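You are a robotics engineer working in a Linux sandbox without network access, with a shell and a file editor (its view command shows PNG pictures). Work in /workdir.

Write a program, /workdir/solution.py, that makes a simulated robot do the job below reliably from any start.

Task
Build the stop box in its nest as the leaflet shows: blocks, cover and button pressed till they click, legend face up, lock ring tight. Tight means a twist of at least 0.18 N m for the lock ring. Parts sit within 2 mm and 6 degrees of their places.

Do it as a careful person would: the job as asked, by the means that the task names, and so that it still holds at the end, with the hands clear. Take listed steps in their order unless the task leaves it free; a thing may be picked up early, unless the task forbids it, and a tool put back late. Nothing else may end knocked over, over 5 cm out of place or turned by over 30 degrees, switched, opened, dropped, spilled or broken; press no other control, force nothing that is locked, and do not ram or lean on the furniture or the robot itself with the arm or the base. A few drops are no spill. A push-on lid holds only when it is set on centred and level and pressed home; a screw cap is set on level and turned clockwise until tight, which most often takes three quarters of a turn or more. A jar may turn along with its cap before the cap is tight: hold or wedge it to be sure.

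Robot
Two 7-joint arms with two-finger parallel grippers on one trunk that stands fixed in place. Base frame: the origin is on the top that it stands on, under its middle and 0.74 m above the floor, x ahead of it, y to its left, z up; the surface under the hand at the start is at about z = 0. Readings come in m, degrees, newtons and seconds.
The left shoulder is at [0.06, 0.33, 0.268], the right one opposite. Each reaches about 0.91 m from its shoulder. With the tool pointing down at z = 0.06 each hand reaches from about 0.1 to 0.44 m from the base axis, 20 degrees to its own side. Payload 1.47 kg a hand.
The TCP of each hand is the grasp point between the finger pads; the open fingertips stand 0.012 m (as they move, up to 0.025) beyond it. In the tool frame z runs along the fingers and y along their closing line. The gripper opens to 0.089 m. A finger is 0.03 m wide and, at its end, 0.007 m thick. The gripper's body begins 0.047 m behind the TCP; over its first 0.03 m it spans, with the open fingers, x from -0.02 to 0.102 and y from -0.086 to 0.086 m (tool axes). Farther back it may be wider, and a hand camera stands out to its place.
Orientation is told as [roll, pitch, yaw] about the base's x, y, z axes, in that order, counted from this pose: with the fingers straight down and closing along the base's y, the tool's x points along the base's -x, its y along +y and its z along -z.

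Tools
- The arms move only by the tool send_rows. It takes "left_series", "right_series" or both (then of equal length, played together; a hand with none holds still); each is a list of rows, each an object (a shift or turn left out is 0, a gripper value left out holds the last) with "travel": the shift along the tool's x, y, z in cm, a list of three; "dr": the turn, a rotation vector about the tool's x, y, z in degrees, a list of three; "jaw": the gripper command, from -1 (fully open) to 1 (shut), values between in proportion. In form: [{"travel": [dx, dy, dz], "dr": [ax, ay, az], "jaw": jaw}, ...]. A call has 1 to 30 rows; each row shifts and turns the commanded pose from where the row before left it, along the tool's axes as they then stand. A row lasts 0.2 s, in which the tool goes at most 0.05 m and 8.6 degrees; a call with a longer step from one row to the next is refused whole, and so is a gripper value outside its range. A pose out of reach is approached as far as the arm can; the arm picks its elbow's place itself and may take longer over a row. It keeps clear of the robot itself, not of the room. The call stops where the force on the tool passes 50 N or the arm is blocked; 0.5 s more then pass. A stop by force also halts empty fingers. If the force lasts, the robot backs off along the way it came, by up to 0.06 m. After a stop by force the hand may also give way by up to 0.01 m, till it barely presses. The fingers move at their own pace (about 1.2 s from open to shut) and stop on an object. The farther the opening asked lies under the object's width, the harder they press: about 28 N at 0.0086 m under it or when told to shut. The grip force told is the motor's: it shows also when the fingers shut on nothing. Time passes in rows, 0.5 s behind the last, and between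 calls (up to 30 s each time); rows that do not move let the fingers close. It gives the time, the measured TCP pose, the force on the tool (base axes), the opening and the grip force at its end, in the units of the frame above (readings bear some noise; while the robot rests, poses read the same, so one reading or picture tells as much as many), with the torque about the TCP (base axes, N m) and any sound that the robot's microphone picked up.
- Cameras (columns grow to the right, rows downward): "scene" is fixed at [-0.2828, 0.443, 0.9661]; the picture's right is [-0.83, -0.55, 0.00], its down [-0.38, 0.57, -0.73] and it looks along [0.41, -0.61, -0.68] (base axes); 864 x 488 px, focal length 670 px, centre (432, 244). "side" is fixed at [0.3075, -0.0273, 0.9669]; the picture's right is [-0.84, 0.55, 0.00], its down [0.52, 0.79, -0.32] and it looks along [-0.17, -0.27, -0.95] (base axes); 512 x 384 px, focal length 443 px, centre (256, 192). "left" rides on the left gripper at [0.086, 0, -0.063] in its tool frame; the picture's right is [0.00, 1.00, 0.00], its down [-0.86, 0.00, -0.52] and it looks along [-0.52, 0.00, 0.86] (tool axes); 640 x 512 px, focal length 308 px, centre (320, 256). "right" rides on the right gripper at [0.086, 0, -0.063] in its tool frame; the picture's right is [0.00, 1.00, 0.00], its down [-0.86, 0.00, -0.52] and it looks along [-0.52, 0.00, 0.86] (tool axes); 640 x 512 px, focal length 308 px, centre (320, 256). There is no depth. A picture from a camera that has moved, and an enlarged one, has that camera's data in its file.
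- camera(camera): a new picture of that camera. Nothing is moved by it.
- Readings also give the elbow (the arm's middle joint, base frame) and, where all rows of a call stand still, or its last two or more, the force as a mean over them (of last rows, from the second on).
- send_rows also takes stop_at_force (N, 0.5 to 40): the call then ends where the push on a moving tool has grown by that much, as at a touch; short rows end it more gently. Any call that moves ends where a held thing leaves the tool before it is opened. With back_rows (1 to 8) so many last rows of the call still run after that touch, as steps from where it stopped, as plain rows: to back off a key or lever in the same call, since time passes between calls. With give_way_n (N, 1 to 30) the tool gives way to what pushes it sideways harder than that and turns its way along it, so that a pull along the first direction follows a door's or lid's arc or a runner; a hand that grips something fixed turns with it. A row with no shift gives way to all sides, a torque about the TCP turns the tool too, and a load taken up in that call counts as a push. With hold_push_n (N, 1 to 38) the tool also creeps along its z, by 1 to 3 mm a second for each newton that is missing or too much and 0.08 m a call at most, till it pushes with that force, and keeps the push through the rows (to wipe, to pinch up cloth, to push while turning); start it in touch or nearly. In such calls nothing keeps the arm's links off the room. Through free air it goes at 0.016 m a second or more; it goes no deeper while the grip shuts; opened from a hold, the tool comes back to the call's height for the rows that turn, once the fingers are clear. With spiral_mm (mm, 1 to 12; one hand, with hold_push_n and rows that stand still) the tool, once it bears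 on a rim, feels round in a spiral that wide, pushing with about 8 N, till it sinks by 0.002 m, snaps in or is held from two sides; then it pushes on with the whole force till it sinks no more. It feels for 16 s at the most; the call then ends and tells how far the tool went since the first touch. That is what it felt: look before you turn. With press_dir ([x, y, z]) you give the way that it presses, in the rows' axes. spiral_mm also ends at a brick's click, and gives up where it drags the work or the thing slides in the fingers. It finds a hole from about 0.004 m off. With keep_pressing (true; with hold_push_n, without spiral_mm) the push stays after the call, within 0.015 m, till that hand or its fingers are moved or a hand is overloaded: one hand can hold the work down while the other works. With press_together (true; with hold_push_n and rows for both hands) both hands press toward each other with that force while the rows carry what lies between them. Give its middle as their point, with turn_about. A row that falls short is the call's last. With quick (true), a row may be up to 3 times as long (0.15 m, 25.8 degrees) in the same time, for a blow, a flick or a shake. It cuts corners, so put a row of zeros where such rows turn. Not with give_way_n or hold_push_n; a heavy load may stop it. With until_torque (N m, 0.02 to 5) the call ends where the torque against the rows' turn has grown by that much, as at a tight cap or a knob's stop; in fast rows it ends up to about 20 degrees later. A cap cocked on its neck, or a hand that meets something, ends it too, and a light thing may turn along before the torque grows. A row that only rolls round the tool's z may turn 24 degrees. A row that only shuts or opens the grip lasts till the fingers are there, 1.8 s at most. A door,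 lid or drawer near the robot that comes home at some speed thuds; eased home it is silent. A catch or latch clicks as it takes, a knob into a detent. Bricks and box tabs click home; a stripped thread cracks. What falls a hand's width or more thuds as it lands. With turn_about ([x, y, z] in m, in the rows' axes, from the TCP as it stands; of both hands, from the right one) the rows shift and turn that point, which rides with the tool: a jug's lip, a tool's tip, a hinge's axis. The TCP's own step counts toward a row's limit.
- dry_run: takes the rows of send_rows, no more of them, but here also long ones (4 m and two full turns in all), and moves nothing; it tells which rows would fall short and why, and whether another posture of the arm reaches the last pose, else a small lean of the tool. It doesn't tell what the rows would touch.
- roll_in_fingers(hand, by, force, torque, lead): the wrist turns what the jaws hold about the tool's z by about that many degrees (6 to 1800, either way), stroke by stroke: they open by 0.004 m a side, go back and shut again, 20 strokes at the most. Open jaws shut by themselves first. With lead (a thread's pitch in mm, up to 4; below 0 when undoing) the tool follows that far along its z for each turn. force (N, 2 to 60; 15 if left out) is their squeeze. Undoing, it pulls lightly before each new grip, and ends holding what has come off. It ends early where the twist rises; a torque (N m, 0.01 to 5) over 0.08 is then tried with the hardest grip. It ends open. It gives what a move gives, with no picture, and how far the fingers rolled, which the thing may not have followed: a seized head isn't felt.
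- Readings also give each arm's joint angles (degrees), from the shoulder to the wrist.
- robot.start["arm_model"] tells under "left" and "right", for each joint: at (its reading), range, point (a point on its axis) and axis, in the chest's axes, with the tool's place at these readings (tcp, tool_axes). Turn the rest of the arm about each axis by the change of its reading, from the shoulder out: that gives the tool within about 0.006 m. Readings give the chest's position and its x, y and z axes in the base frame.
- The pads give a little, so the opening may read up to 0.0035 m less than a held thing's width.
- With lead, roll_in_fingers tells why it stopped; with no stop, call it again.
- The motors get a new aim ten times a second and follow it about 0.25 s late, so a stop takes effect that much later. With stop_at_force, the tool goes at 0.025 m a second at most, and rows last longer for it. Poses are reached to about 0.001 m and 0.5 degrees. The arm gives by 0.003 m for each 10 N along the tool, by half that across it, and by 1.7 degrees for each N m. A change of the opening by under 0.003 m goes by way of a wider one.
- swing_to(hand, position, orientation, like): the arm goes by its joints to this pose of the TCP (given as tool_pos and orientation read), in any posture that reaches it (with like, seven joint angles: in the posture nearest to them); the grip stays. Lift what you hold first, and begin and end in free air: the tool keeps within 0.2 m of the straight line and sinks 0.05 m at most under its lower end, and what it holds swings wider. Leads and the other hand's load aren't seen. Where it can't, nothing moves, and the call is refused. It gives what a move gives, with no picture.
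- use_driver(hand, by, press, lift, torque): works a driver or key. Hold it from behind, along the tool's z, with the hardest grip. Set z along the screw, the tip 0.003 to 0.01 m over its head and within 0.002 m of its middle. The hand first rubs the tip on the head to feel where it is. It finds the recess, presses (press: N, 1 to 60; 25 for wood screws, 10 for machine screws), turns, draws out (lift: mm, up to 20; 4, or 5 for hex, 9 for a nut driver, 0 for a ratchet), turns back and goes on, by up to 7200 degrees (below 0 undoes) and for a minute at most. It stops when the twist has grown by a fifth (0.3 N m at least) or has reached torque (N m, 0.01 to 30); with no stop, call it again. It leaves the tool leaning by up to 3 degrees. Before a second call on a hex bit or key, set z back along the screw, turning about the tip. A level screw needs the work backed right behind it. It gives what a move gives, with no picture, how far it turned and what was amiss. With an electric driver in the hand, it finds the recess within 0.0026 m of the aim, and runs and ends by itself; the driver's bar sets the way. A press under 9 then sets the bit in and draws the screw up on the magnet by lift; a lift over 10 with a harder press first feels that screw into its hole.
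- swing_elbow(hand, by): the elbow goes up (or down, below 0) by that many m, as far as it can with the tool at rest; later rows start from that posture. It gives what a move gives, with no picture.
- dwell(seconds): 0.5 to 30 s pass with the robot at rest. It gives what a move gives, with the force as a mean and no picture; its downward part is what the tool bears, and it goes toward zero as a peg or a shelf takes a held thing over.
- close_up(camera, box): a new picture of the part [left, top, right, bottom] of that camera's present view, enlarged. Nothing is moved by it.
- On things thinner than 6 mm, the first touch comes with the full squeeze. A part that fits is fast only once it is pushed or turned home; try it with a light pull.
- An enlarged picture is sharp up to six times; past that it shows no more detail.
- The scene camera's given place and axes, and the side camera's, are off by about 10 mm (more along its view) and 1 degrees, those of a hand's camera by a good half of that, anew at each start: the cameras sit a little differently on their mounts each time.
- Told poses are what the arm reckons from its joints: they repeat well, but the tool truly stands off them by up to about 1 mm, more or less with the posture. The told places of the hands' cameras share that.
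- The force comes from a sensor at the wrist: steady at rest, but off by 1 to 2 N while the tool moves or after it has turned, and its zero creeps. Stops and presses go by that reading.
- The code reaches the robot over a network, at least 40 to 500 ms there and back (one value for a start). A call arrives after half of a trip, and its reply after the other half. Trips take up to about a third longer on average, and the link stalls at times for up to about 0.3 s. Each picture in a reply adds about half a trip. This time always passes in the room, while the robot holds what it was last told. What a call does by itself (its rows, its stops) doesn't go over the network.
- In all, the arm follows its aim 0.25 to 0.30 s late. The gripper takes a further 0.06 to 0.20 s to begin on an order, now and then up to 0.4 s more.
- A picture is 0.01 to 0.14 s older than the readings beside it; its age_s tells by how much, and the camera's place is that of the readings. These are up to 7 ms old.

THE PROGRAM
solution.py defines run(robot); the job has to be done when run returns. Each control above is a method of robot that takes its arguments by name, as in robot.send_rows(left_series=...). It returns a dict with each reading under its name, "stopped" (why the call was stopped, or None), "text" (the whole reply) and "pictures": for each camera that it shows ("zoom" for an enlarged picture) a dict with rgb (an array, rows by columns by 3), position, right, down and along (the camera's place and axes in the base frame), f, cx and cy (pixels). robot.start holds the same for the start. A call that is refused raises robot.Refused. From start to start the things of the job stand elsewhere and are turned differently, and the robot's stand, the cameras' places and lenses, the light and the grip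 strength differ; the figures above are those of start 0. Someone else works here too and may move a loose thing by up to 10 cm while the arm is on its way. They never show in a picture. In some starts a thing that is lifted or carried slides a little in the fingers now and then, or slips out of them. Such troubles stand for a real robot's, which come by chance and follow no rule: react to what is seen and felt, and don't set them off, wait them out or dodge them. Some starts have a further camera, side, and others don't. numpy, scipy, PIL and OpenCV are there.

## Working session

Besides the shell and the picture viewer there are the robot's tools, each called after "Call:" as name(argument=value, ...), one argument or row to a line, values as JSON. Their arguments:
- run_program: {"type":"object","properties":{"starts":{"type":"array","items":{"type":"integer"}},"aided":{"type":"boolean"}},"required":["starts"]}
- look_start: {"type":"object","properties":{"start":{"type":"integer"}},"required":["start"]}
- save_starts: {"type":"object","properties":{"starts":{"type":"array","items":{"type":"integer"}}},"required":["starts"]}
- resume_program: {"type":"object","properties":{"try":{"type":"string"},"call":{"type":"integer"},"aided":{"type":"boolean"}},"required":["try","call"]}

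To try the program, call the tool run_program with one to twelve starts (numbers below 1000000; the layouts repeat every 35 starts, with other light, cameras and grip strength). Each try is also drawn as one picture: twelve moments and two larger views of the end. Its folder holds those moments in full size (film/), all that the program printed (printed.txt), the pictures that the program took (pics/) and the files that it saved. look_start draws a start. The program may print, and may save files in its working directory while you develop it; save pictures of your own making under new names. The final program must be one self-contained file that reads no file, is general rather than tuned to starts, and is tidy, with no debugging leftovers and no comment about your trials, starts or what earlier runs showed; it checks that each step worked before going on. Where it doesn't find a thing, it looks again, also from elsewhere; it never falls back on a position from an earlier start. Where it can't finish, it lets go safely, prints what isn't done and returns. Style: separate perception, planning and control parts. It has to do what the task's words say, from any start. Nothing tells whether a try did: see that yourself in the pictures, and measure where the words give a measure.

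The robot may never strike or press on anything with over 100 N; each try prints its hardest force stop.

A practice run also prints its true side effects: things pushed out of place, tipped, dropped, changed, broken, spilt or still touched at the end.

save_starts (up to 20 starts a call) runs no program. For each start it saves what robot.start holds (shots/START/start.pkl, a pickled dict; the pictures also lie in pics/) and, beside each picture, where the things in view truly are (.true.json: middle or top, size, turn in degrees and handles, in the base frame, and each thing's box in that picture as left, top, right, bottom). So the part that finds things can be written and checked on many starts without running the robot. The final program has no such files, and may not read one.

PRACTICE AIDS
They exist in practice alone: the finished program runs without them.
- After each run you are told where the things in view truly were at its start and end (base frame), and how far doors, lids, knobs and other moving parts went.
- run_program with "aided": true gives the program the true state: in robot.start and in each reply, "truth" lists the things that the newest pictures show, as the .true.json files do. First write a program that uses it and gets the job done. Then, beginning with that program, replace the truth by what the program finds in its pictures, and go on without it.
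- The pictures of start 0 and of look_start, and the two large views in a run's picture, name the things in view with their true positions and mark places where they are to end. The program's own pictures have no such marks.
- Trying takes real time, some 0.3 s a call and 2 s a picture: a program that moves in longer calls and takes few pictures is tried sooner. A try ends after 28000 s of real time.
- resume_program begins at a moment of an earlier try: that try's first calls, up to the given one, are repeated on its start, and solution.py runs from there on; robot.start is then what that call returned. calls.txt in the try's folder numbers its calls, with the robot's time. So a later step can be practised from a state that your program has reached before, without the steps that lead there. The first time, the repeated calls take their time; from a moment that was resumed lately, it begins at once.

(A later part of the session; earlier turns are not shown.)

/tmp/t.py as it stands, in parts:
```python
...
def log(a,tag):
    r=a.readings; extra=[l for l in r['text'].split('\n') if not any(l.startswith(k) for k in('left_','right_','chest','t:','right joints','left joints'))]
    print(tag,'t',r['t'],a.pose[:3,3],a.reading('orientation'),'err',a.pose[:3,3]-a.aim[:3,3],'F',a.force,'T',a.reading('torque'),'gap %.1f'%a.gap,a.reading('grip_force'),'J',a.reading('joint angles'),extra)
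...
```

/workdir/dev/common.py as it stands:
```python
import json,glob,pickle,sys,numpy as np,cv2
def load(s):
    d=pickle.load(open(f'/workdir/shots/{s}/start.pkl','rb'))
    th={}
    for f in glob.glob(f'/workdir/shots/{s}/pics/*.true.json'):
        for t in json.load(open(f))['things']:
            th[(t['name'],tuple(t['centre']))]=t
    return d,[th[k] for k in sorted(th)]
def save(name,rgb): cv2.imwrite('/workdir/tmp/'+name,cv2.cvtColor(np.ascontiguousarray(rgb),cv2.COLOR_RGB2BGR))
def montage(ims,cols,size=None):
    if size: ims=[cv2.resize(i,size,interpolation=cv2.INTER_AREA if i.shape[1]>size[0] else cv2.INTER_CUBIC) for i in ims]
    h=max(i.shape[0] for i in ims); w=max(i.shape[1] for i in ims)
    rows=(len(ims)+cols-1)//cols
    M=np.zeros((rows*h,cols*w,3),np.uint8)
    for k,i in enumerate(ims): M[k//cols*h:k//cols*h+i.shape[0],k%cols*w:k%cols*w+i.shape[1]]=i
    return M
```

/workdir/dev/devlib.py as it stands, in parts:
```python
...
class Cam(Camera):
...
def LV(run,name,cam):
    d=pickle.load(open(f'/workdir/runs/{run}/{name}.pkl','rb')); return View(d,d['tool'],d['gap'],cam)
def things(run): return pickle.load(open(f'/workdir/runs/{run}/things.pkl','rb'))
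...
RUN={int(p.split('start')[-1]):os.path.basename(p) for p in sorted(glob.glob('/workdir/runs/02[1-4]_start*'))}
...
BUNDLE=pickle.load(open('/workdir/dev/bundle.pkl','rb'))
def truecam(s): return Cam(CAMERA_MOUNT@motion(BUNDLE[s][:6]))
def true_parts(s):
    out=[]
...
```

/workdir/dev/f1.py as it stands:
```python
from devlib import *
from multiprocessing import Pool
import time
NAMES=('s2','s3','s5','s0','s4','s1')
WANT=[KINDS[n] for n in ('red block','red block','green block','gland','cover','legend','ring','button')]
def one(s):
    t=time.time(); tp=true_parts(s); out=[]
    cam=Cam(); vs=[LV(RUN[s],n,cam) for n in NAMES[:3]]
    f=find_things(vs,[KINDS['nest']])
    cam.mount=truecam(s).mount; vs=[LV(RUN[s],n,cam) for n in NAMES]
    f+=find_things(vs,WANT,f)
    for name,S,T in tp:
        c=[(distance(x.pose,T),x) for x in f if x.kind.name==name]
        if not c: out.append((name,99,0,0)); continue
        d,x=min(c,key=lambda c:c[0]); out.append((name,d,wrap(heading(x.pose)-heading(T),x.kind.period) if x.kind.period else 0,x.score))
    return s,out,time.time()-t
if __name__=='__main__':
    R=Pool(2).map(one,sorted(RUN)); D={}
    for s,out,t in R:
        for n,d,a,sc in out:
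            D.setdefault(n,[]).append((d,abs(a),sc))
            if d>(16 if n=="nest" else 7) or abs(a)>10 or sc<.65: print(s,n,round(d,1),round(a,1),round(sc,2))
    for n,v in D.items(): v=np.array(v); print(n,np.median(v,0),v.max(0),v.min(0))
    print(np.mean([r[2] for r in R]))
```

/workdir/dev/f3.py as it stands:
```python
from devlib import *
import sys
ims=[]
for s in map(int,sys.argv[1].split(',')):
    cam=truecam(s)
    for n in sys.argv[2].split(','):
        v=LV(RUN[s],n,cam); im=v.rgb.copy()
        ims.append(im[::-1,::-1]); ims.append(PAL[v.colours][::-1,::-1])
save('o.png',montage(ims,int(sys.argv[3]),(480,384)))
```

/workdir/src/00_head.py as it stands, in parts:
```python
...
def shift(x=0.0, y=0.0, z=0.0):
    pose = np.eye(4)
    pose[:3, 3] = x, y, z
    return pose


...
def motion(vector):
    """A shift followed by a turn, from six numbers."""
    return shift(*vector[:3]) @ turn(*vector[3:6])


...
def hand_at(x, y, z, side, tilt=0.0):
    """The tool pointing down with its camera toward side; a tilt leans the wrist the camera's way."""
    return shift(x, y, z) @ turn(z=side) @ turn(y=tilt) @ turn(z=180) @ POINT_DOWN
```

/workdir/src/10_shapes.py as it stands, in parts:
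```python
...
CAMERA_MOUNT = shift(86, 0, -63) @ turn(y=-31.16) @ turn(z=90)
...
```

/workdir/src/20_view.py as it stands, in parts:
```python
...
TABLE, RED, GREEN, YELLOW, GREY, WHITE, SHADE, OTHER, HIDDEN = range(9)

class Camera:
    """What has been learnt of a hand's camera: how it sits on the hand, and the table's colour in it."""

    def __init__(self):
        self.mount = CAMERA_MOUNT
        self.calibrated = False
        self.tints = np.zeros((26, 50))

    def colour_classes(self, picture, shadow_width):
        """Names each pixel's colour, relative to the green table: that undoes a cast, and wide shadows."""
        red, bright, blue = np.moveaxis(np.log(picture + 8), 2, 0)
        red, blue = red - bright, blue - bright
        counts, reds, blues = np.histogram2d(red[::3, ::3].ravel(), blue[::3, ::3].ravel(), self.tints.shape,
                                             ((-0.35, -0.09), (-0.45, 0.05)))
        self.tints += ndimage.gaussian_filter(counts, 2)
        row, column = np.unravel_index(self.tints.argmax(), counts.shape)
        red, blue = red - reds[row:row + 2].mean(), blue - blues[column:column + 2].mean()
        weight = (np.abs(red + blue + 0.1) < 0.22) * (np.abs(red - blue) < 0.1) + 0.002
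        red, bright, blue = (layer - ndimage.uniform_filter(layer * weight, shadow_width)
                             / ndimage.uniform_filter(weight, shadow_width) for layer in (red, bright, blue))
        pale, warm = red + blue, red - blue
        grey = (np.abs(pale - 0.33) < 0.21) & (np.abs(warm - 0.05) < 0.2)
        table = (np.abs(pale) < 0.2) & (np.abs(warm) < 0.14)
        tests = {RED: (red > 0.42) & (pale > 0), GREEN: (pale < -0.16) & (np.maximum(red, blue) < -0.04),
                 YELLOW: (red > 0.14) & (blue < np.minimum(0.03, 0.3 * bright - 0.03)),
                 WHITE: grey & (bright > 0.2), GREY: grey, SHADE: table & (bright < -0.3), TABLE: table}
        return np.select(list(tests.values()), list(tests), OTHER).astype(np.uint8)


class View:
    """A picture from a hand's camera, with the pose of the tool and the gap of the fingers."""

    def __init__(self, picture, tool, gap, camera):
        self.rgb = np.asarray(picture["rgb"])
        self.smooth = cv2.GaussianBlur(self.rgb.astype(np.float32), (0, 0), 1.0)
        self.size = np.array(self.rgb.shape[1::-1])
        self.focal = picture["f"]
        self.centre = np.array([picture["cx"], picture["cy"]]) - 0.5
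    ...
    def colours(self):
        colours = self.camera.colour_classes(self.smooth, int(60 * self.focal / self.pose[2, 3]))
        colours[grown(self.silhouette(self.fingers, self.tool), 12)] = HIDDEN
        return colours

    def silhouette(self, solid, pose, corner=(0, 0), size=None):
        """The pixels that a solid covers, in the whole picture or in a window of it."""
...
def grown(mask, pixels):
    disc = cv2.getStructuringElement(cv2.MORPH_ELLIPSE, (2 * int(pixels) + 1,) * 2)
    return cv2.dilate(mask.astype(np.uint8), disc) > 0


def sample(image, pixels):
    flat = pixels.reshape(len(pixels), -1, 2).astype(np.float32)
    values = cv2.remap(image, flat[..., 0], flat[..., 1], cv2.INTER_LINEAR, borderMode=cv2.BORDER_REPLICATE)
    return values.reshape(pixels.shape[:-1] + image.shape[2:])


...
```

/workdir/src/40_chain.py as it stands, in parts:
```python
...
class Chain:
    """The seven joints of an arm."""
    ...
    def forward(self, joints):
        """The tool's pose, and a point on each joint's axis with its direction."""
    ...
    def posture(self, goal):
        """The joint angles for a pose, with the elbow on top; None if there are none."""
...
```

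View /workdir/tmp/o.png

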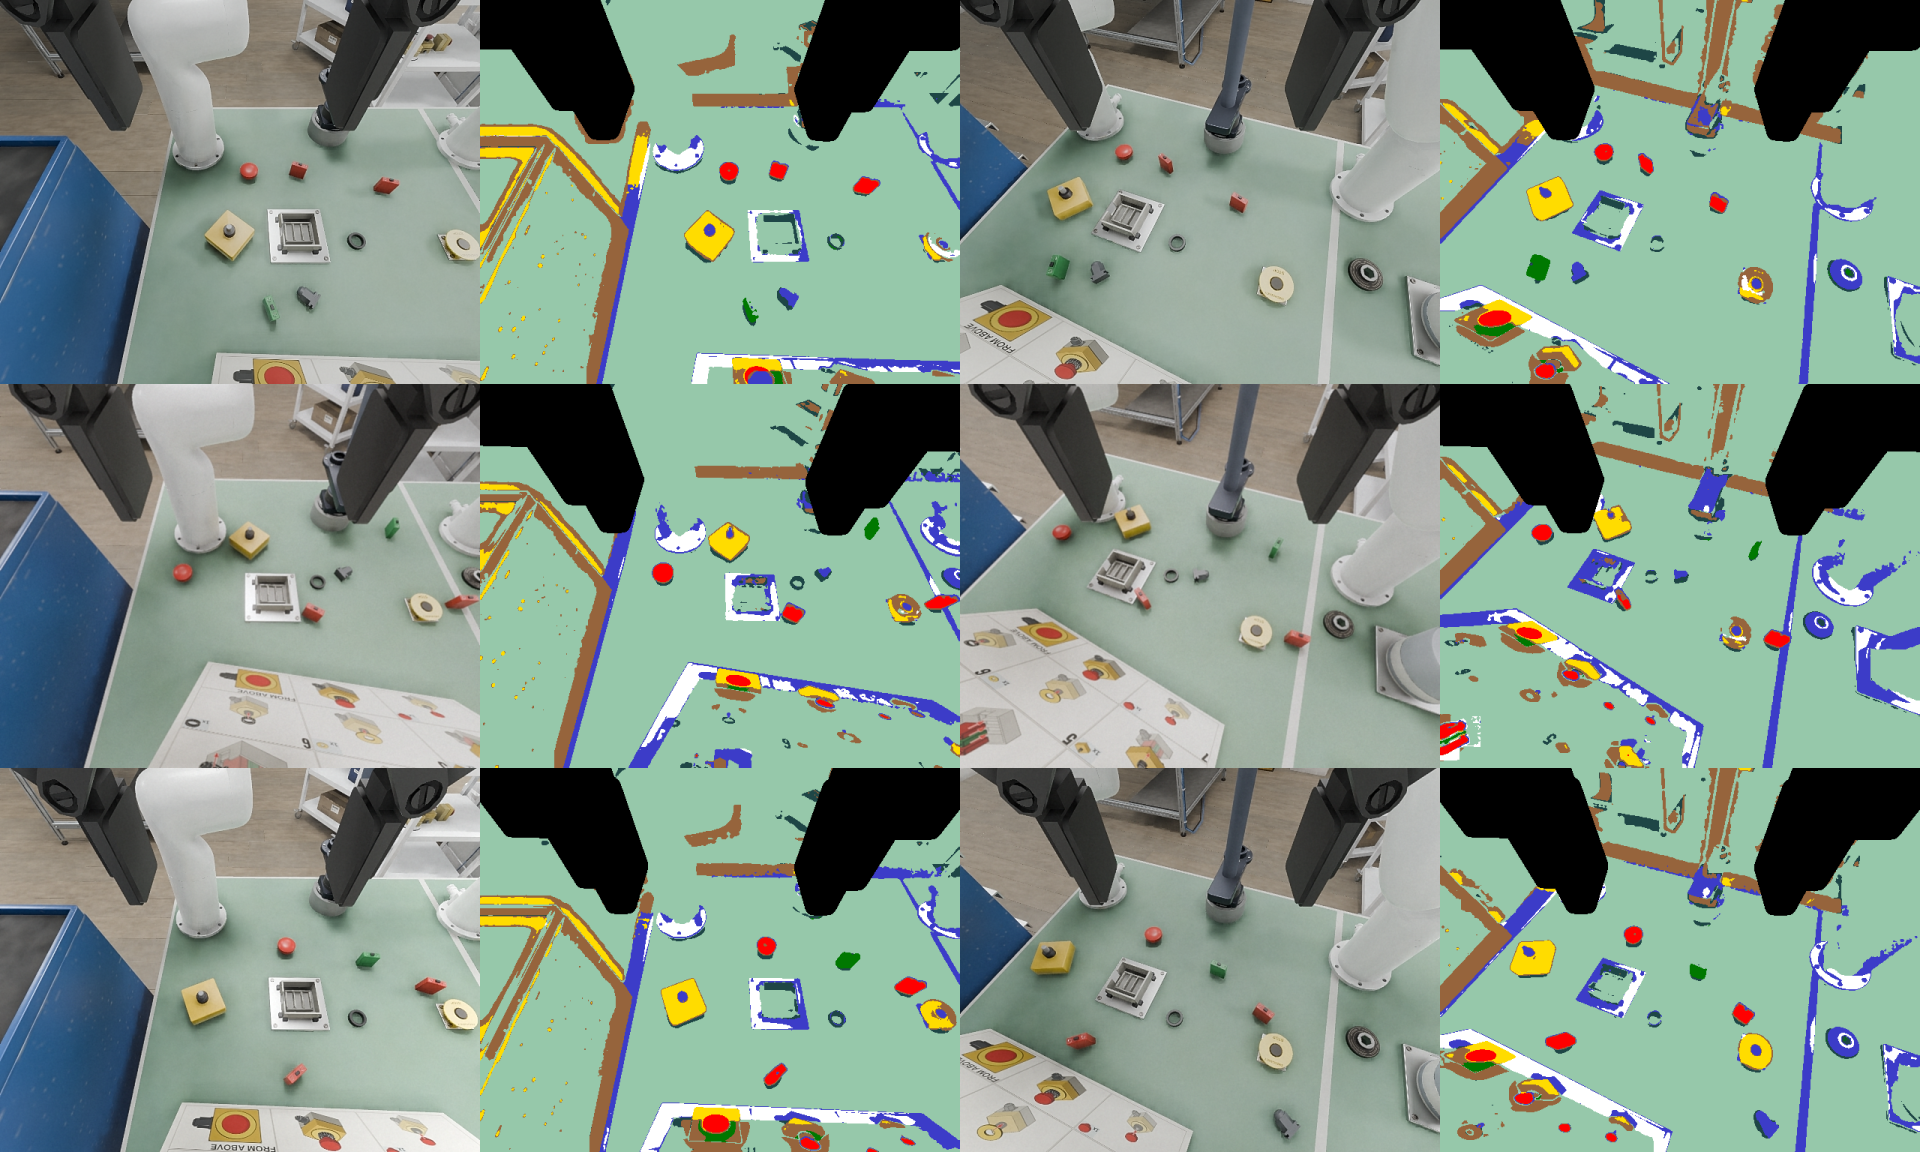

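```bash
cd /workdir; python3 - <<'E'
p='src/20_view.py'; s=open(p).read()
a=s.index('        weight = (np.abs(red + blue'); b=s.index('        return np.select')
s=s[:a]+'''        likely = (np.abs(red + blue + 0.1) < 0.22) & (np.abs(red - blue) < 0.1)
        bright -= np.median(bright[likely]) if likely.any() else bright.mean()
        weight = ndimage.uniform_filter(likely + 0.005, shadow_width)
        red, bright, blue = (layer - ndimage.uniform_filter(layer * likely, shadow_width) / weight
                             for layer in (red, bright, blue))
        pale, warm = red + blue, red - blue
        grey = (np.abs(pale - 0.33) < 0.21) & (np.abs(warm - 0.07) < 0.2)
        table = (np.abs(pale) < 0.2) & (np.abs(warm) < 0.14)
        tests = {RED: (red > 0.42) & (pale > 0), GREEN: (pale < -0.16) & (np.maximum(red, blue) < -0.04),
                 YELLOW: (red > 0.1) & (warm > np.clip(0.23 - 0.4 * bright, 0.15, 0.45)),
                 WHITE: grey & (bright > 0.2), GREY: grey, SHADE: table & (bright < -0.3), TABLE: table}
'''+s[b:]
a=s.index("    disc = cv2.getStruct"); b=s.index('def sample')
s=s[:a]+"    return cv2.distanceTransform((~mask).view(np.uint8), cv2.DIST_L2, 3) <= pixels\n\n\n"+s[b:]
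open(p,'w').write(s)
E
cd dev; export OMP_NUM_THREADS=1; python3 f1.py | grep -v "^[0-9]* gland 1[0-9]\.\|^[0-9]* gland 2[0-2]\."; python3 f3.py 10,31,3 s2,s3 4
```

```text
0 ring 1.4 0 0.63
1 cover 16.4 1.0 0.7
4 ring 2.2 0 0.63
10 legend 16.3 0 0.58
10 ring 0.8 0 0.59
10 red block 1.1 11.0 0.73
10 nest 4.8 0.0 0.59
18 green block 7.8 2.0 0.64
20 ring 7.5 0 0.59
23 ring 2.4 0 0.63
27 red block 6.2 15.0 0.85
30 red block 4.2 -12.0 0.78
31 ring 2.1 0 0.6
31 red block 1.3 0.0 0.65
gland [3.6  3.   0.81] [ 20.33 169.     0.9 ] [0.48 0.   0.68]
legend [1.24 0.   0.83] [16.32  0.    0.86] [0.44 0.   0.58]
cover [1.54 1.   0.89] [16.37  2.    0.91] [0.54 0.   0.7 ]
ring [1.92 0.   0.7 ] [7.51 0.   0.82] [0.38 0.   0.59]
button [1.23 0.   0.94] [6.63 0.   0.97] [0.24 0.   0.85]
red block [1.29 2.   0.83] [ 6.17 15.    0.91] [0.2  0.   0.65]
green block [1.33 1.   0.86] [7.77 9.   0.91] [0.23 0.   0.64]
nest [5.86 0.   0.92] [13.06  0.    0.98] [0.2  0.   0.59]
3.36849833215986
```

View /workdir/tmp/o.png

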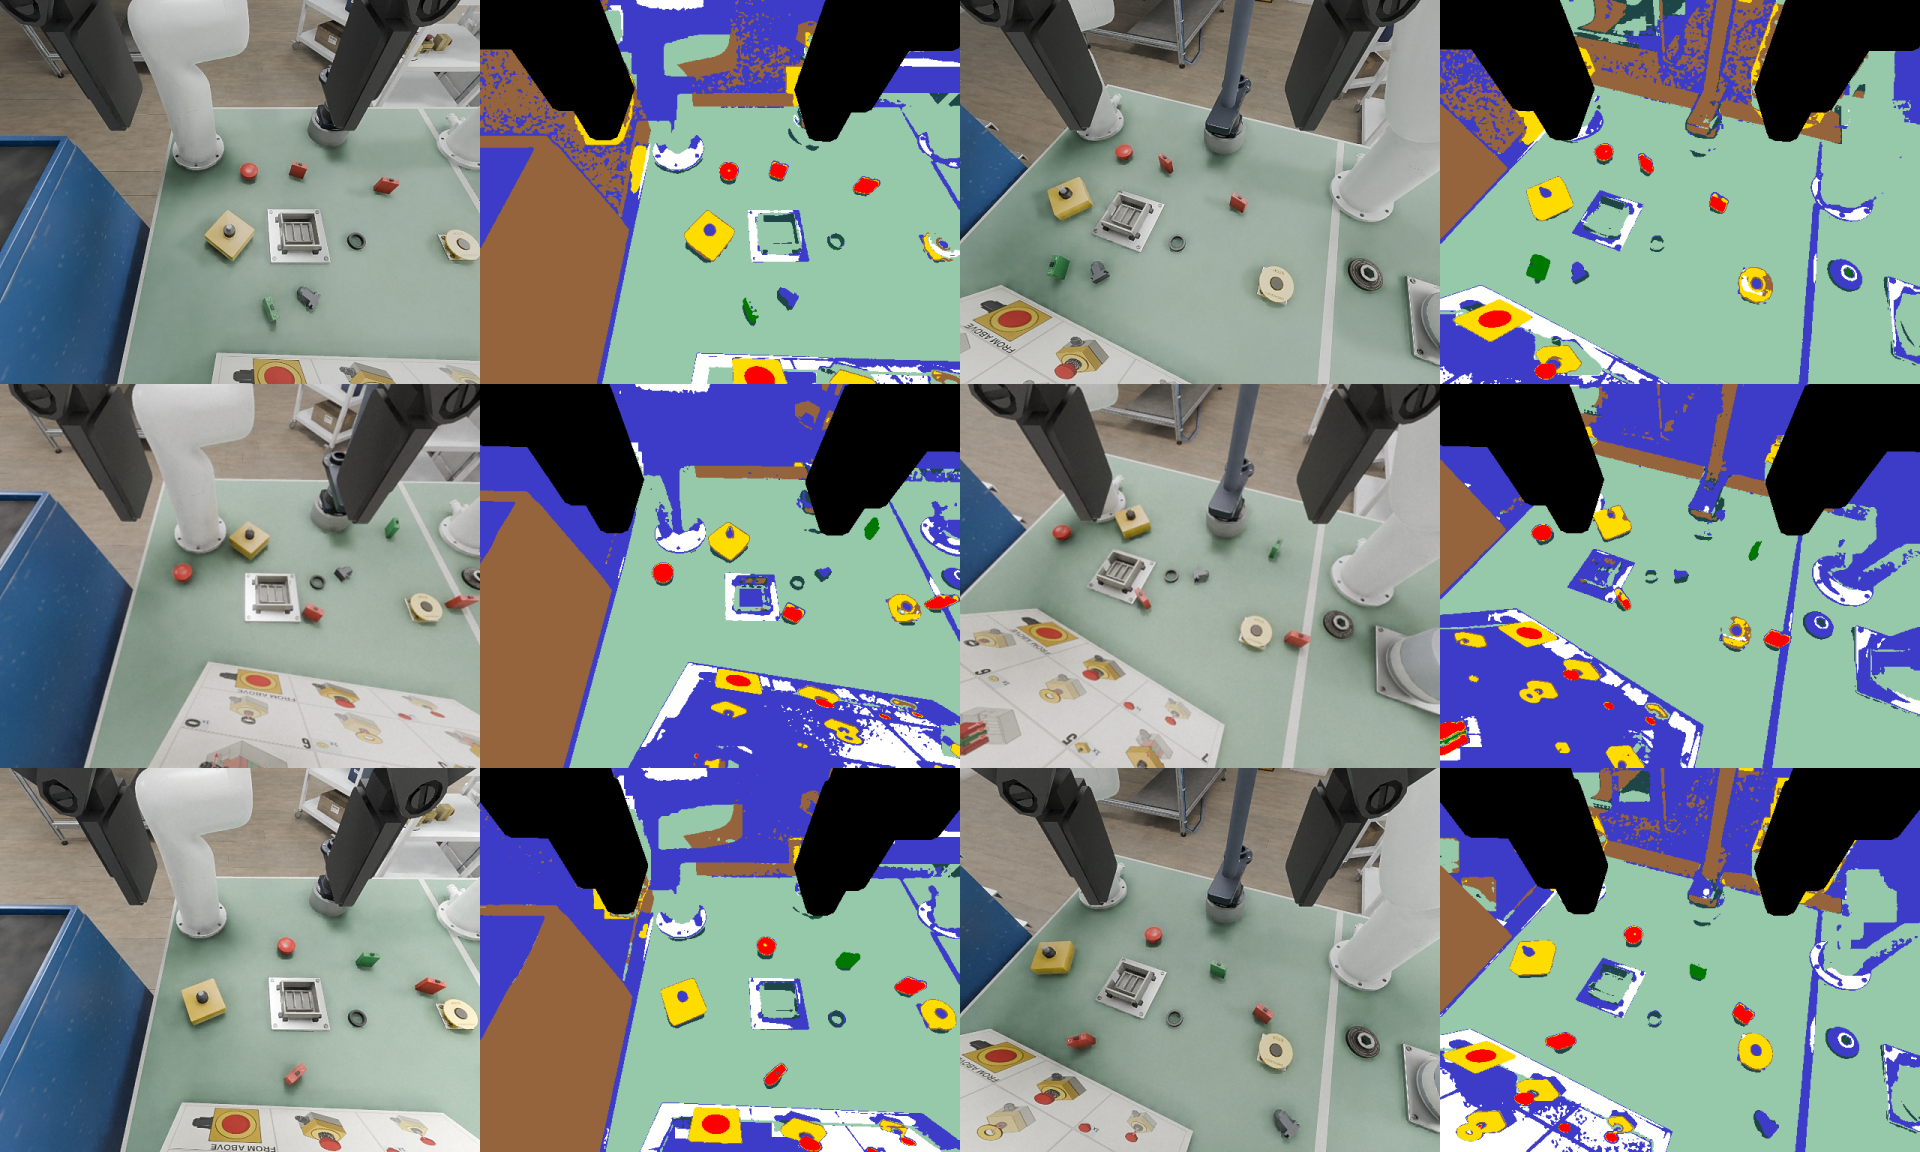

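```bash
cd /workdir/dev; cat > k2.py <<'E'
from devlib import *
for s in sorted(RUN):
    cam=truecam(s); H=np.zeros((60,70)); W=np.zeros((60,70)); P={}
    for n in ('s2','s3','s5'):
        v=LV(RUN[s],n,cam); r,g,b=np.moveaxis(np.log(v.smooth+8),2,0); r,b=r-g,b-g
        c,rs,bs=np.histogram2d(r.ravel(),b.ravel(),H.shape,((-.4,.2),(-.45,.25))); H+=ndimage.gaussian_filter(c,1.5)
        top=g+r>np.percentile(g+r,93); W+=ndimage.gaussian_filter(np.histogram2d(r[top],b[top],H.shape,((-.4,.2),(-.45,.25)))[0],1.5)
        for name,S,T in true_parts(s):
            m=cv2.erode(v.silhouette(S,T).astype(np.uint8),np.ones((5,5),np.uint8))>0; m&=v.colours!=HIDDEN
            P.setdefault(name,[]).append(np.c_[r[m],b[m]])
    pk=lambda A:(lambda i,j:np.array([rs[i]+.005,bs[j]+.005]))(*np.unravel_index(A.argmax(),A.shape))
    w=pk(W); H[rs[:-1]>w[0]-.07]=0; t=pk(H)
    f=lambda c:np.array([c[...,0]+c[...,1],c[...,0]-c[...,1]]).T
    sat=(w-t).sum()
    med={k:np.median(f(np.vstack(p)-w),0)/sat for k,p in P.items()}
    print(s,'white',w,'sat %.2f'%sat,f(t-w)/sat,*[k[:3]+str(med[k].round(1)) for k in('nest','gland','ring','legend','cover','green block','red block')])
E
python3 k2.py
```

```text
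0 white [-0.    0.01] sat 0.20 [-1.  -0.4] nes[-0.  -0.1] gla[ 0.1 -0.5] rin[-0.4 -0.4] leg[-0.9  1.5] cov[-1.1  2.1] gre[-4.6 -1. ] red[3.  4.3]
1 white [0.01 0.02] sat 0.22 [-1.   -0.27] nes[-0.   0.1] gla[ 0.1 -0.3] rin[-0.6 -0.3] leg[-1.2  2. ] cov[-2.4  3.6] gre[-5.6 -1. ] red[2.4 3.5]
2 white [ 0.06 -0.14] sat 0.25 [-1.   -0.12] nes[-0.1  0.2] gla[-0.1 -0. ] rin[-0.6  0.2] leg[-1.   1.7] cov[-1.  2.] gre[-3.3 -0.3] red[2.  3.8]
3 white [ 0.01 -0.02] sat 0.17 [-1.   -0.29] nes[-0.  0.] gla[ 0.  -0.4] rin[-0.4 -0.2] leg[-0.7  1.2] cov[-1.9  3.3] gre[-5.6 -0.9] red[2.9 4.6]
4 white [-0.   -0.01] sat 0.20 [-1.  -0.2] nes[-0.1  0.1] gla[-0.  -0.2] rin[-0.5 -0.1] leg[-1.   1.8] cov[-1.8  3.2] gre[-4.1 -0.5] red[2.5 4. ]
5 white [-0.   -0.01] sat 0.19 [-1.   -0.26] nes[-0.1  0.1] gla[-0.1 -0.3] rin[-0.6 -0.2] leg[-0.7  1.3] cov[-1.3  2.5] gre[-4.4 -0.6] red[2.4 3.7]
6 white [-0.08  0.03] sat 0.20 [-1.  -0.2] nes[-0.1  0.2] gla[-0.2 -0.2] rin[-0.6 -0.1] leg[-1.   1.7] cov[-1.9  3.2] gre[-4.4 -0.6] red[2.7 4.8]
7 white [ 0.01 -0.01] sat 0.21 [-1.   -0.24] nes[-0.   0.1] gla[ 0.1 -0.4] rin[-0.5 -0.2] leg[-1.2  2. ] cov[-1.9  3.2] gre[-4.  -0.8] red[2.7 4.3]
8 white [ 0.02 -0.03] sat 0.22 [-1.   -0.18] nes[-0.1  0.2] gla[-0.  -0.2] rin[-0.3 -0.1] leg[-1.1  2. ] cov[-1.1  2.2] gre[-3.8 -0.6] red[2.7 4.4]
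9 white [ 0.03 -0.03] sat 0.22 [-1.   -0.09] nes[-0.1  0.3] gla[-0.  0.] rin[-0.5  0.2] leg[-1.   1.9] cov[-1.8  3.2] gre[-3.6 -0.2] red[2.1 3.9]
10 white [-0.   -0.02] sat 0.14 [-1.   -0.29] nes[-0.   0.1] gla[ 0.  -0.4] rin[-0.5 -0.2] leg[-0.5  1. ] cov[-1.2  2.6] gre[-5.6 -0.8] red[3.4 5.9]
11 white [ 0.03 -0.03] sat 0.26 [-1.   -0.15] nes[-0.1  0.2] gla[ 0.1 -0.1] rin[-0.5  0.1] leg[-1.2  1.9] cov[-2.1  3.3] gre[-5.1 -0.7] red[2.1 4. ]
12 white [ 0.06 -0.06] sat 0.22 [-1.   -0.18] nes[-0.1  0.2] gla[-0.  -0.1] rin[-0.4  0.1] leg[-1.   1.8] cov[-1.2  2.3] gre[-4.6 -0.5] red[2.3 4.9]
13 white [-0.02  0.01] sat 0.23 [-1.   -0.39] nes[-0.1 -0.1] gla[-0.  -0.6] rin[-0.4 -0.7] leg[-1.2  1.9] cov[-1.9  3.1] gre[-3.6 -0.8] red[2.8 4.4]
14 white [ 0.06 -0.02] sat 0.19 [-1.   -0.26] nes[-0.   0.1] gla[ 0.  -0.3] rin[-0.3 -0.1] leg[-0.9  1.6] cov[-2.   3.5] gre[-5.1 -0.8] red[2.7 4.7]
15 white [-0.06  0.01] sat 0.17 [-1.   -0.29] nes[-0.   0.1] gla[ 0.  -0.3] rin[-0.6 -0.2] leg[-0.7  1.3] cov[-1.7  3.2] gre[-3.6 -0.5] red[3.  5.4]
16 white [ 0.03 -0.03] sat 0.16 [-1.   -0.25] nes[-0.   0.1] gla[ 0.  -0.3] rin[-0.6 -0.2] leg[-0.7  1.3] cov[-1.2  2.6] gre[-4.3 -0.7] red[2.7 3.5]
17 white [ 0.01 -0.02] sat 0.19 [-1.   -0.16] nes[-0.   0.3] gla[ 0.1 -0.1] rin[-0.4  0.1] leg[-1.   1.9] cov[-2.   3.6] gre[-3.8 -0.3] red[2.7 4.1]
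18 white [-0.01 -0.01] sat 0.22 [-1.   -0.45] nes[-0.  -0.1] gla[ 0.1 -0.6] rin[-0.5 -0.6] leg[-1.5  2.2] cov[-2.   3.3] gre[-4.4 -1.1] red[2.9 4. ]
19 white [ 0.02 -0.01] sat 0.20 [-1.  -0.2] nes[-0.   0.2] gla[ 0.1 -0.1] rin[-0.3  0. ] leg[-1.   1.8] cov[-0.9  2. ] gre[-5.6 -0.8] red[2.7 4.6]
20 white [ 0.01 -0.03] sat 0.24 [-1.   -0.17] nes[-0.1  0.2] gla[-0.1 -0.1] rin[-0.9 -0. ] leg[-1.2  1.9] cov[-1.6  2.7] gre[-4.6 -0.6] red[2.2 4. ]
21 white [ 0.02 -0.03] sat 0.19 [-1.   -0.16] nes[-0.1  0.3] gla[ 0. -0.] rin[-0.5  0.1] leg[-0.9  1.7] cov[-1.3  2.7] gre[-6.  -0.6] red[2.8 5.8]
22 white [-0.02  0.02] sat 0.18 [-1.   -0.44] nes[ 0.  -0.1] gla[ 0.  -0.7] rin[-0.3 -0.6] leg[-1.   1.8] cov[-1.5  2.8] gre[-4.2 -0.9] red[3.3 5.3]
23 white [ 0.03 -0.02] sat 0.22 [-1.   -0.27] nes[-0.2  0.1] gla[-0.1 -0.4] rin[-0.4 -0.2] leg[-1.2  1.9] cov[-1.   1.9] gre[-3.3 -0.5] red[2.5 5.1]
24 white [ 0.02 -0.02] sat 0.22 [-1.   -0.27] nes[-0.1  0.1] gla[ 0.  -0.3] rin[-0.4 -0.1] leg[-1.1  1.8] cov[-1.9  3.1] gre[-4.  -0.6] red[2.4 3.3]
25 white [-0.   -0.02] sat 0.20 [-1.  -0.3] nes[-0.   0.1] gla[ 0.  -0.4] rin[-0.5 -0.2] leg[-1.2  2. ] cov[-1.8  3.2] gre[-5.  -0.9] red[2.7 4. ]
26 white [-0.06  0.03] sat 0.20 [-1.  -0.4] nes[-0.1 -0.1] gla[-0.1 -0.6] rin[-0.6 -0.7] leg[-1.1  1.9] cov[-1.2  2.2] gre[-2.7 -0.6] red[2.6 3.5]
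27 white [ 0.03 -0.03] sat 0.18 [-1.   -0.33] nes[ 0. -0.] gla[ 0.1 -0.4] rin[-0.4 -0.3] leg[-0.9  1.5] cov[-0.9  1.9] gre[-5.6 -1. ] red[3.1 5.3]
28 white [ 0.05 -0.03] sat 0.19 [-1.   -0.26] nes[-0.1  0.1] gla[-0.1 -0.4] rin[-0.6 -0.3] leg[-1.1  1.9] cov[-1.6  2.8] gre[-4.8 -0.8] red[2.9 4.5]
29 white [ 0.01 -0.01] sat 0.18 [-1.   -0.22] nes[-0.1  0.2] gla[ 0.  -0.3] rin[-0.6 -0.2] leg[-0.9  1.7] cov[-1.4  2.7] gre[-3.7 -0.5] red[2.9 4.8]
30 white [-0.01 -0.01] sat 0.22 [-1.   -0.27] nes[-0.1  0.1] gla[-0.  -0.3] rin[-1.  -0.3] leg[-0.8  1.3] cov[-1.2  2.3] gre[-3.6 -0.6] red[2.1 3.7]
31 white [ 0.01 -0.01] sat 0.16 [-1.   -0.13] nes[-0.   0.2] gla[-0.  -0.1] rin[-0.3  0.1] leg[-0.5  1.1] cov[-0.8  2.1] gre[-5.9 -0.7] red[2.6 4.3]
32 white [ 0.01 -0.01] sat 0.23 [-1.   -0.39] nes[-0.  0.] gla[ 0.  -0.4] rin[-0.4 -0.3] leg[-1.2  2. ] cov[-1.4  2.4] gre[-3.5 -0.7] red[2.4 3.4]
33 white [ 0.04 -0.03] sat 0.23 [-1.  -0.3] nes[-0.  0.] gla[ 0.  -0.4] rin[-0.6 -0.3] leg[-1.3  2.1] cov[-2.4  3.6] gre[-5. -1.] red[2.4 3.5]
34 white [ 0.03 -0.04] sat 0.23 [-1.   -0.13] nes[-0.1  0.3] gla[-0.1 -0.1] rin[-0.4  0.1] leg[-1.   1.8] cov[-1.9  3.2] gre[-5.1 -0.6] red[2.2 3.8]
```

```bash
cd /workdir; python3 - <<'E'
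p='src/20_view.py'; s=open(p).read()
a=s.index('class Camera:'); b=s.index('class View')
s=s[:a]+'''def tints(picture):
    """How bright each pixel is, how pale (against green) and how warm, as logarithms."""
    red, green, blue = np.moveaxis(np.log(picture + 8), -1, 0)
    return green, red + blue - 2 * green, red - blue


def commonest(first, second):
    counts, firsts, seconds = np.histogram2d(first, second, 120, ((-0.8, 0.4), (-0.6, 0.6)))
    row, column = np.unravel_index(ndimage.gaussian_filter(counts, 2).argmax(), counts.shape)
    return firsts[row:row + 2].mean(), seconds[column:column + 2].mean()


class Camera:
    """What has been learnt of a hand's camera: how it sits on the hand, and how it shows colours."""

    def __init__(self):
        self.mount = CAMERA_MOUNT
        self.calibrated = False
        self.table_tint = self.contrast = None

    def learn_colours(self, views):
        """Notes the tint of the green table, and how far that is from the tint of white things."""
        bright, pale, warm = tints(np.vstack([view.smooth[::2, ::2].reshape(-1, 3) for view in views]))
        brightest = bright + pale / 2 > np.percentile(bright + pale / 2, 93)
        white = commonest(pale[brightest], warm[brightest])
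        greenish = (pale < white[0] - 0.09) & (np.abs(warm - white[1]) < 0.15)
        self.table_tint = commonest(pale[greenish], warm[greenish])
        self.contrast = np.clip(white[0] - self.table_tint[0], 0.12, 0.3)

    def colour_classes(self, picture, shadow_width):
        """Names each pixel's colour, relative to the table around it: that undoes wide shadows."""
        bright, pale, warm = tints(picture)
        pale, warm = (pale - self.table_tint[0]) / self.contrast, (warm - self.table_tint[1]) / self.contrast
        likely = (np.abs(pale + 0.45) < 0.95) & (np.abs(warm) < 0.55)
        bright = bright - (np.median(bright[likely]) if likely.any() else bright.mean())
        weight = ndimage.uniform_filter(likely + 0.005, shadow_width)
        bright, pale, warm = (layer - ndimage.uniform_filter(layer * likely, shadow_width) / weight
                              for layer in (bright, pale, warm))
        grey = (np.abs(pale - 1.4) < 0.85) & (np.abs(warm - 0.3) < 1)
        table = (np.abs(pale) < 0.9) & (np.abs(warm) < 0.7)
        tests = {RED: (pale > 1.6) & (warm > 1.6), GREEN: (pale < -0.8) & (np.abs(warm) < -0.6 * pale),
                 YELLOW: (pale < 1.2) & (warm > np.clip(1.15 - 2 * bright, 0.8, 2.2)),
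                 WHITE: grey & (bright > 0.2), GREY: grey, SHADE: table & (bright < -0.27), TABLE: table}
        return np.select(list(tests.values()), list(tests), OTHER).astype(np.uint8)


'''+s[b:]
open(p,'w').write(s)
p='dev/devlib.py'; s=open(p).read()
s=s.replace("def truecam(s): return Cam(CAMERA_MOUNT@motion(BUNDLE[s][:6]))","""def truecam(s):
    c=Cam(CAMERA_MOUNT@motion(BUNDLE[s][:6])); c.learn_colours([LV(RUN[s],n,c) for n in ('s2','s3','s5')]); return c""")
open(p,'w').write(s)
E
cd dev; sed -i 's/for n in NAMES\[:3\]\]$/for n in NAMES[:3]]; cam.learn_colours(vs)/' f1.py; export OMP_NUM_THREADS=1; python3 f1.py | grep -v "^[0-9]* gland 1[0-9]\.\|^[0-9]* gland 2[0-2]\."; python3 f3.py 10,31,1 s2,s0 4
```

```text
0 ring 1.6 0 0.64
1 cover 17.2 -2.0 0.69
18 green block 7.7 2.0 0.63
20 ring 6.9 0 0.6
21 green block 2.4 -11.0 0.8
23 ring 1.2 0 0.63
gland [2.41 3.   0.82] [ 20.19 169.     0.9 ] [0.2  0.   0.71]
legend [1.24 0.   0.84] [5.74 0.   0.87] [0.52 0.   0.8 ]
cover [1.35 1.   0.89] [17.17  2.    0.91] [0.36 0.   0.69]
ring [1.87 0.   0.71] [6.86 0.   0.84] [0.53 0.   0.6 ]
button [1.1  0.   0.94] [6.54 0.   0.96] [0.39 0.   0.86]
red block [1.19 2.   0.87] [5.88 8.   0.92] [0.02 0.   0.79]
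green block [1.47 1.   0.86] [ 7.75 11.    0.91] [0.13 0.   0.63]
nest [6.51 0.   0.94] [13.13  0.    0.98] [0.2 0.  0.9]
3.4990984439849853
```

View /workdir/tmp/o.png

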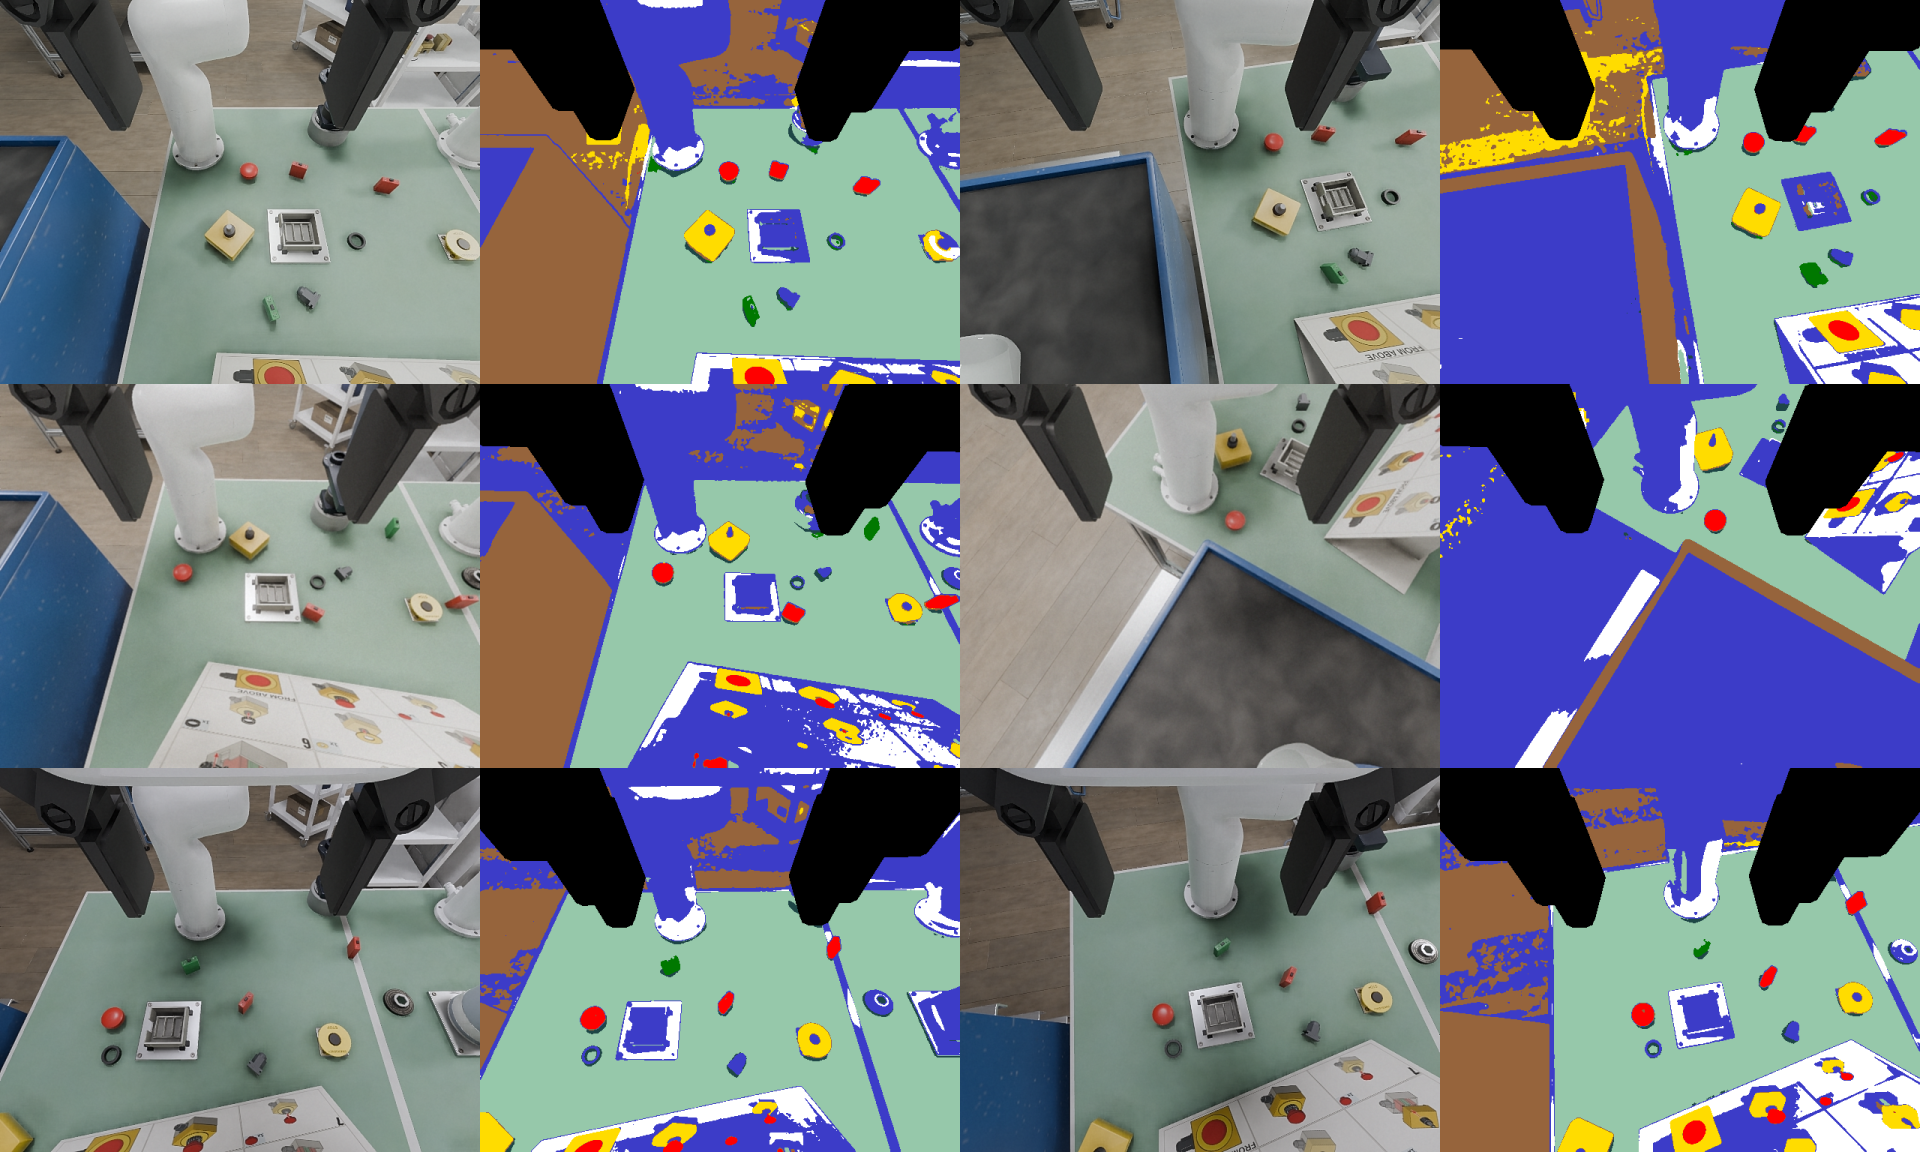

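```bash
cd /workdir/dev; cat >> devlib.py <<'E'
def chains():
    d,_=load(0); chest=shift(*np.multiply(d['chest position'],1000)); chest[:3,:3]=np.transpose(d['chest axes'])
    return {side:Chain(d['arm_model'][side],chest) for side in ('right','left')}
E
python3 - <<'E'
from devlib import *
c=chains()['right']; print(c.limits.T, c.points)
for z in (20,50,100,200):
  for tilt in (0,10,20,30):
    ok=[r for r in range(90,760,5) if (r<230 or r>560) and c.posture(hand_at(60+r,-330,z,0,tilt)) is not None]
    q=c.posture(hand_at(60+ok[0],-330,z,0,tilt)); print(z,tilt,ok[0],ok[-1],q.round(), c.forward(q)[1][[3,5]].round().tolist())
E
grep -l -i "short" ../runs/0*/printed.txt; grep -h -i "short\|itself" ../runs/0*/printed.txt | cut -c1-260 | sort | uniq | head -20
```

```text
[[-172. -113. -172.    0. -172.  -92. -172.]
 [ 172.  115.  172.  178.  172.  175.  172.]] [[  59.9 -329.9  268.1]
 [  59.9 -329.9  268.1]
 [ -48.9 -198.3  506.2]
 [  -9.5 -217.7  535. ]
 [ 284.4 -404.8  578.7]
 [ 284.4 -404.8  578.7]
 [ 346.6 -448.7  481.8]]
20 0 225 725 [  0. -18.  -0. 178.   0.  20.  -0.] [[21.0, -330.0, 563.0], [209.0, -330.0, 267.0]]
20 10 185 680 [  0. -20.  -0. 177.   0.  33.  -0.] [[8.0, -330.0, 561.0], [213.0, -330.0, 276.0]]
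20 20 140 635 [ -0. -21.  -0. 177.   0.  44.   0.] [[5.0, -330.0, 561.0], [213.0, -330.0, 278.0]]
20 30 95 590 [ -0. -19.  -0. 177.   0.  51.   0.] [[16.0, -330.0, 563.0], [213.0, -330.0, 272.0]]
50 0 225 725 [  0. -28.  -0. 178.   0.  31.   0.] [[-33.0, -330.0, 551.0], [209.0, -330.0, 297.0]]
50 10 180 680 [ -0. -32.  -0. 177.   0.  44.   0.] [[-49.0, -330.0, 545.0], [208.0, -330.0, 306.0]]
50 20 135 630 [ -0. -32.  -0. 177.   0.  55.   0.] [[-52.0, -330.0, 544.0], [208.0, -330.0, 308.0]]
50 30 90 590 [ -0. -30.   0. 178.  -0.  63.   0.] [[-43.0, -330.0, 547.0], [208.0, -330.0, 302.0]]
100 0 205 720 [ -0. -49.  -0. 178.   0.  51.   0.] [[-127.0, -330.0, 500.0], [189.0, -330.0, 347.0]]
100 10 155 670 [ -0. -53.   0. 178.  -0.  66.   0.] [[-143.0, -330.0, 486.0], [183.0, -330.0, 356.0]]
100 20 110 625 [ -0. -53.   0. 177.  -0.  76.   0.] [[-144.0, -330.0, 485.0], [183.0, -330.0, 358.0]]
100 30 90 585 [ -0. -43.   0. 174.  -0.  79.   0.] [[-101.0, -330.0, 518.0], [208.0, -330.0, 352.0]]
200 0 90 695 [ -0. -97.   0. 172.  -0. 105.  -0.] [[-237.0, -330.0, 285.0], [74.0, -330.0, 447.0]]
200 10 90 650 [ -0. -81.   0. 169.  -0. 102.  -0.] [[-221.0, -330.0, 366.0], [118.0, -330.0, 456.0]]
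200 20 90 605 [ -0. -66.   0. 165.  -0. 101.  -0.] [[-187.0, -330.0, 434.0], [163.0, -330.0, 458.0]]
200 30 90 565 [ -0. -53.   0. 161.  -0. 101.  -0.] [[-142.0, -330.0, 487.0], [208.0, -330.0, 452.0]]
../runs/004_start0/printed.txt
../runs/007_start0/printed.txt
../runs/008_start0/printed.txt
104 25 100 0 right hand would fall short: row 1, 2 (row 1: the arm would meet the robot's body; short by 0.02 m and 16.0 degrees; no clear posture reaches the last pose from here)
104 25 100 15 right hand would fall short: row 1, 2 (row 1: the arm would meet the robot's body; short by 0.01 m and 8.0 degrees; no clear posture reaches the last pose from here)
104 25 100 30 right hand would fall short: row 2 (row 2: the arm would meet the robot's body; short by 0.084 m and 2.0 degrees; no clear posture reaches the last pose from here)
104 25 100 45 right hand would fall short: row 2 (row 2: the arm would meet the robot's body; short by 0.059 m and 0.0 degrees; no clear posture reaches the last pose from here)
104 25 180 0 right hand would fall short: row 1, 2 (row 1: joint 2, 4 at its end (1 is at the shoulder); short by 0.01 m and 0.0 degrees; no clear posture reaches the last pose from here; it does with the tool turned by [-21.0, 21.0, 0.0] degrees about the bas
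104 25 180 15 right hand would fall short: row 2 (row 2: the arm would meet the robot's body; short by 0.01 m and 0.0 degrees; no clear posture reaches the last pose from here; it does with the tool turned by [-10.0, 11.0, 3.0] degrees about the base axes)
104 50 100 0 right hand would fall short: row 1, 2 (row 1: the arm would meet the robot's body; short by 0.02 m and 16.0 degrees; no clear posture reaches the last pose from here)
104 50 100 15 right hand would fall short: row 1, 2 (row 1: the arm would meet the robot's body; short by 0.007 m and 6.0 degrees; no clear posture reaches the last pose from here)
104 50 100 30 right hand would fall short: row 2 (row 2: the arm would meet the robot's body; short by 0.083 m and 2.0 degrees; no clear posture reaches the last pose from here)
104 50 100 45 right hand would fall short: row 2 (row 2: the arm would meet the robot's body; short by 0.059 m and 0.0 degrees; no clear posture reaches the last pose from here)
104 50 180 0 right hand would fall short: row 1, 2 (row 1: the arm would meet the robot's body; short by 0.005 m and 0.0 degrees; no clear posture reaches the last pose from here; it does with the tool turned by [-21.0, 21.0, 0.0] degrees about the base axes)
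104 50 180 15 right hand would fall short: row 2 (row 2: the arm would meet the robot's body; short by 0.006 m and 0.0 degrees; no clear posture reaches the last pose from here; it does with the tool turned by [-10.0, 11.0, 3.0] degrees about the base axes)
120 25 100 0 right hand would fall short: row 1, 2 (row 1: the arm would meet the robot's body; short by 0.011 m and 10.0 degrees; no clear posture reaches the last pose from here)
120 25 100 15 right hand would fall short: row 2 (row 2: the arm would meet the robot's body; short by 0.068 m and 0.0 degrees; no clear posture reaches the last pose from here)
120 25 100 30 right hand would fall short: row 2 (row 2: the arm would meet the robot's body; short by 0.054 m and 0.0 degrees; no clear posture reaches the last pose from here)
120 25 100 45 right hand would fall short: row 2 (row 2: the arm would meet the robot's body; short by 0.039 m and 0.0 degrees; no clear posture reaches the last pose from here; it does with the tool turned by [-4.0, 30.0, 4.0] degrees about the base axes)
120 25 180 0 right hand would fall short: row 2 (row 2: joint 2, 4 at its end (1 is at the shoulder); short by 0.078 m and 0.0 degrees; no clear posture reaches the last pose from here; it does with the tool turned by [-11.0, 11.0, 0.0] degrees about the base 
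120 50 100 0 right hand would fall short: row 1, 2 (row 1: the arm would meet the robot's body; short by 0.01 m and 9.0 degrees; no clear posture reaches the last pose from here)
120 50 100 15 right hand would fall short: row 2 (row 2: the arm would meet the robot's body; short by 0.062 m and 0.0 degrees; no clear posture reaches the last pose from here)
120 50 100 30 right hand would fall short: row 2 (row 2: the arm would meet the robot's body; short by 0.031 m and 0.0 degrees; no clear posture reaches the last pose from here)
```

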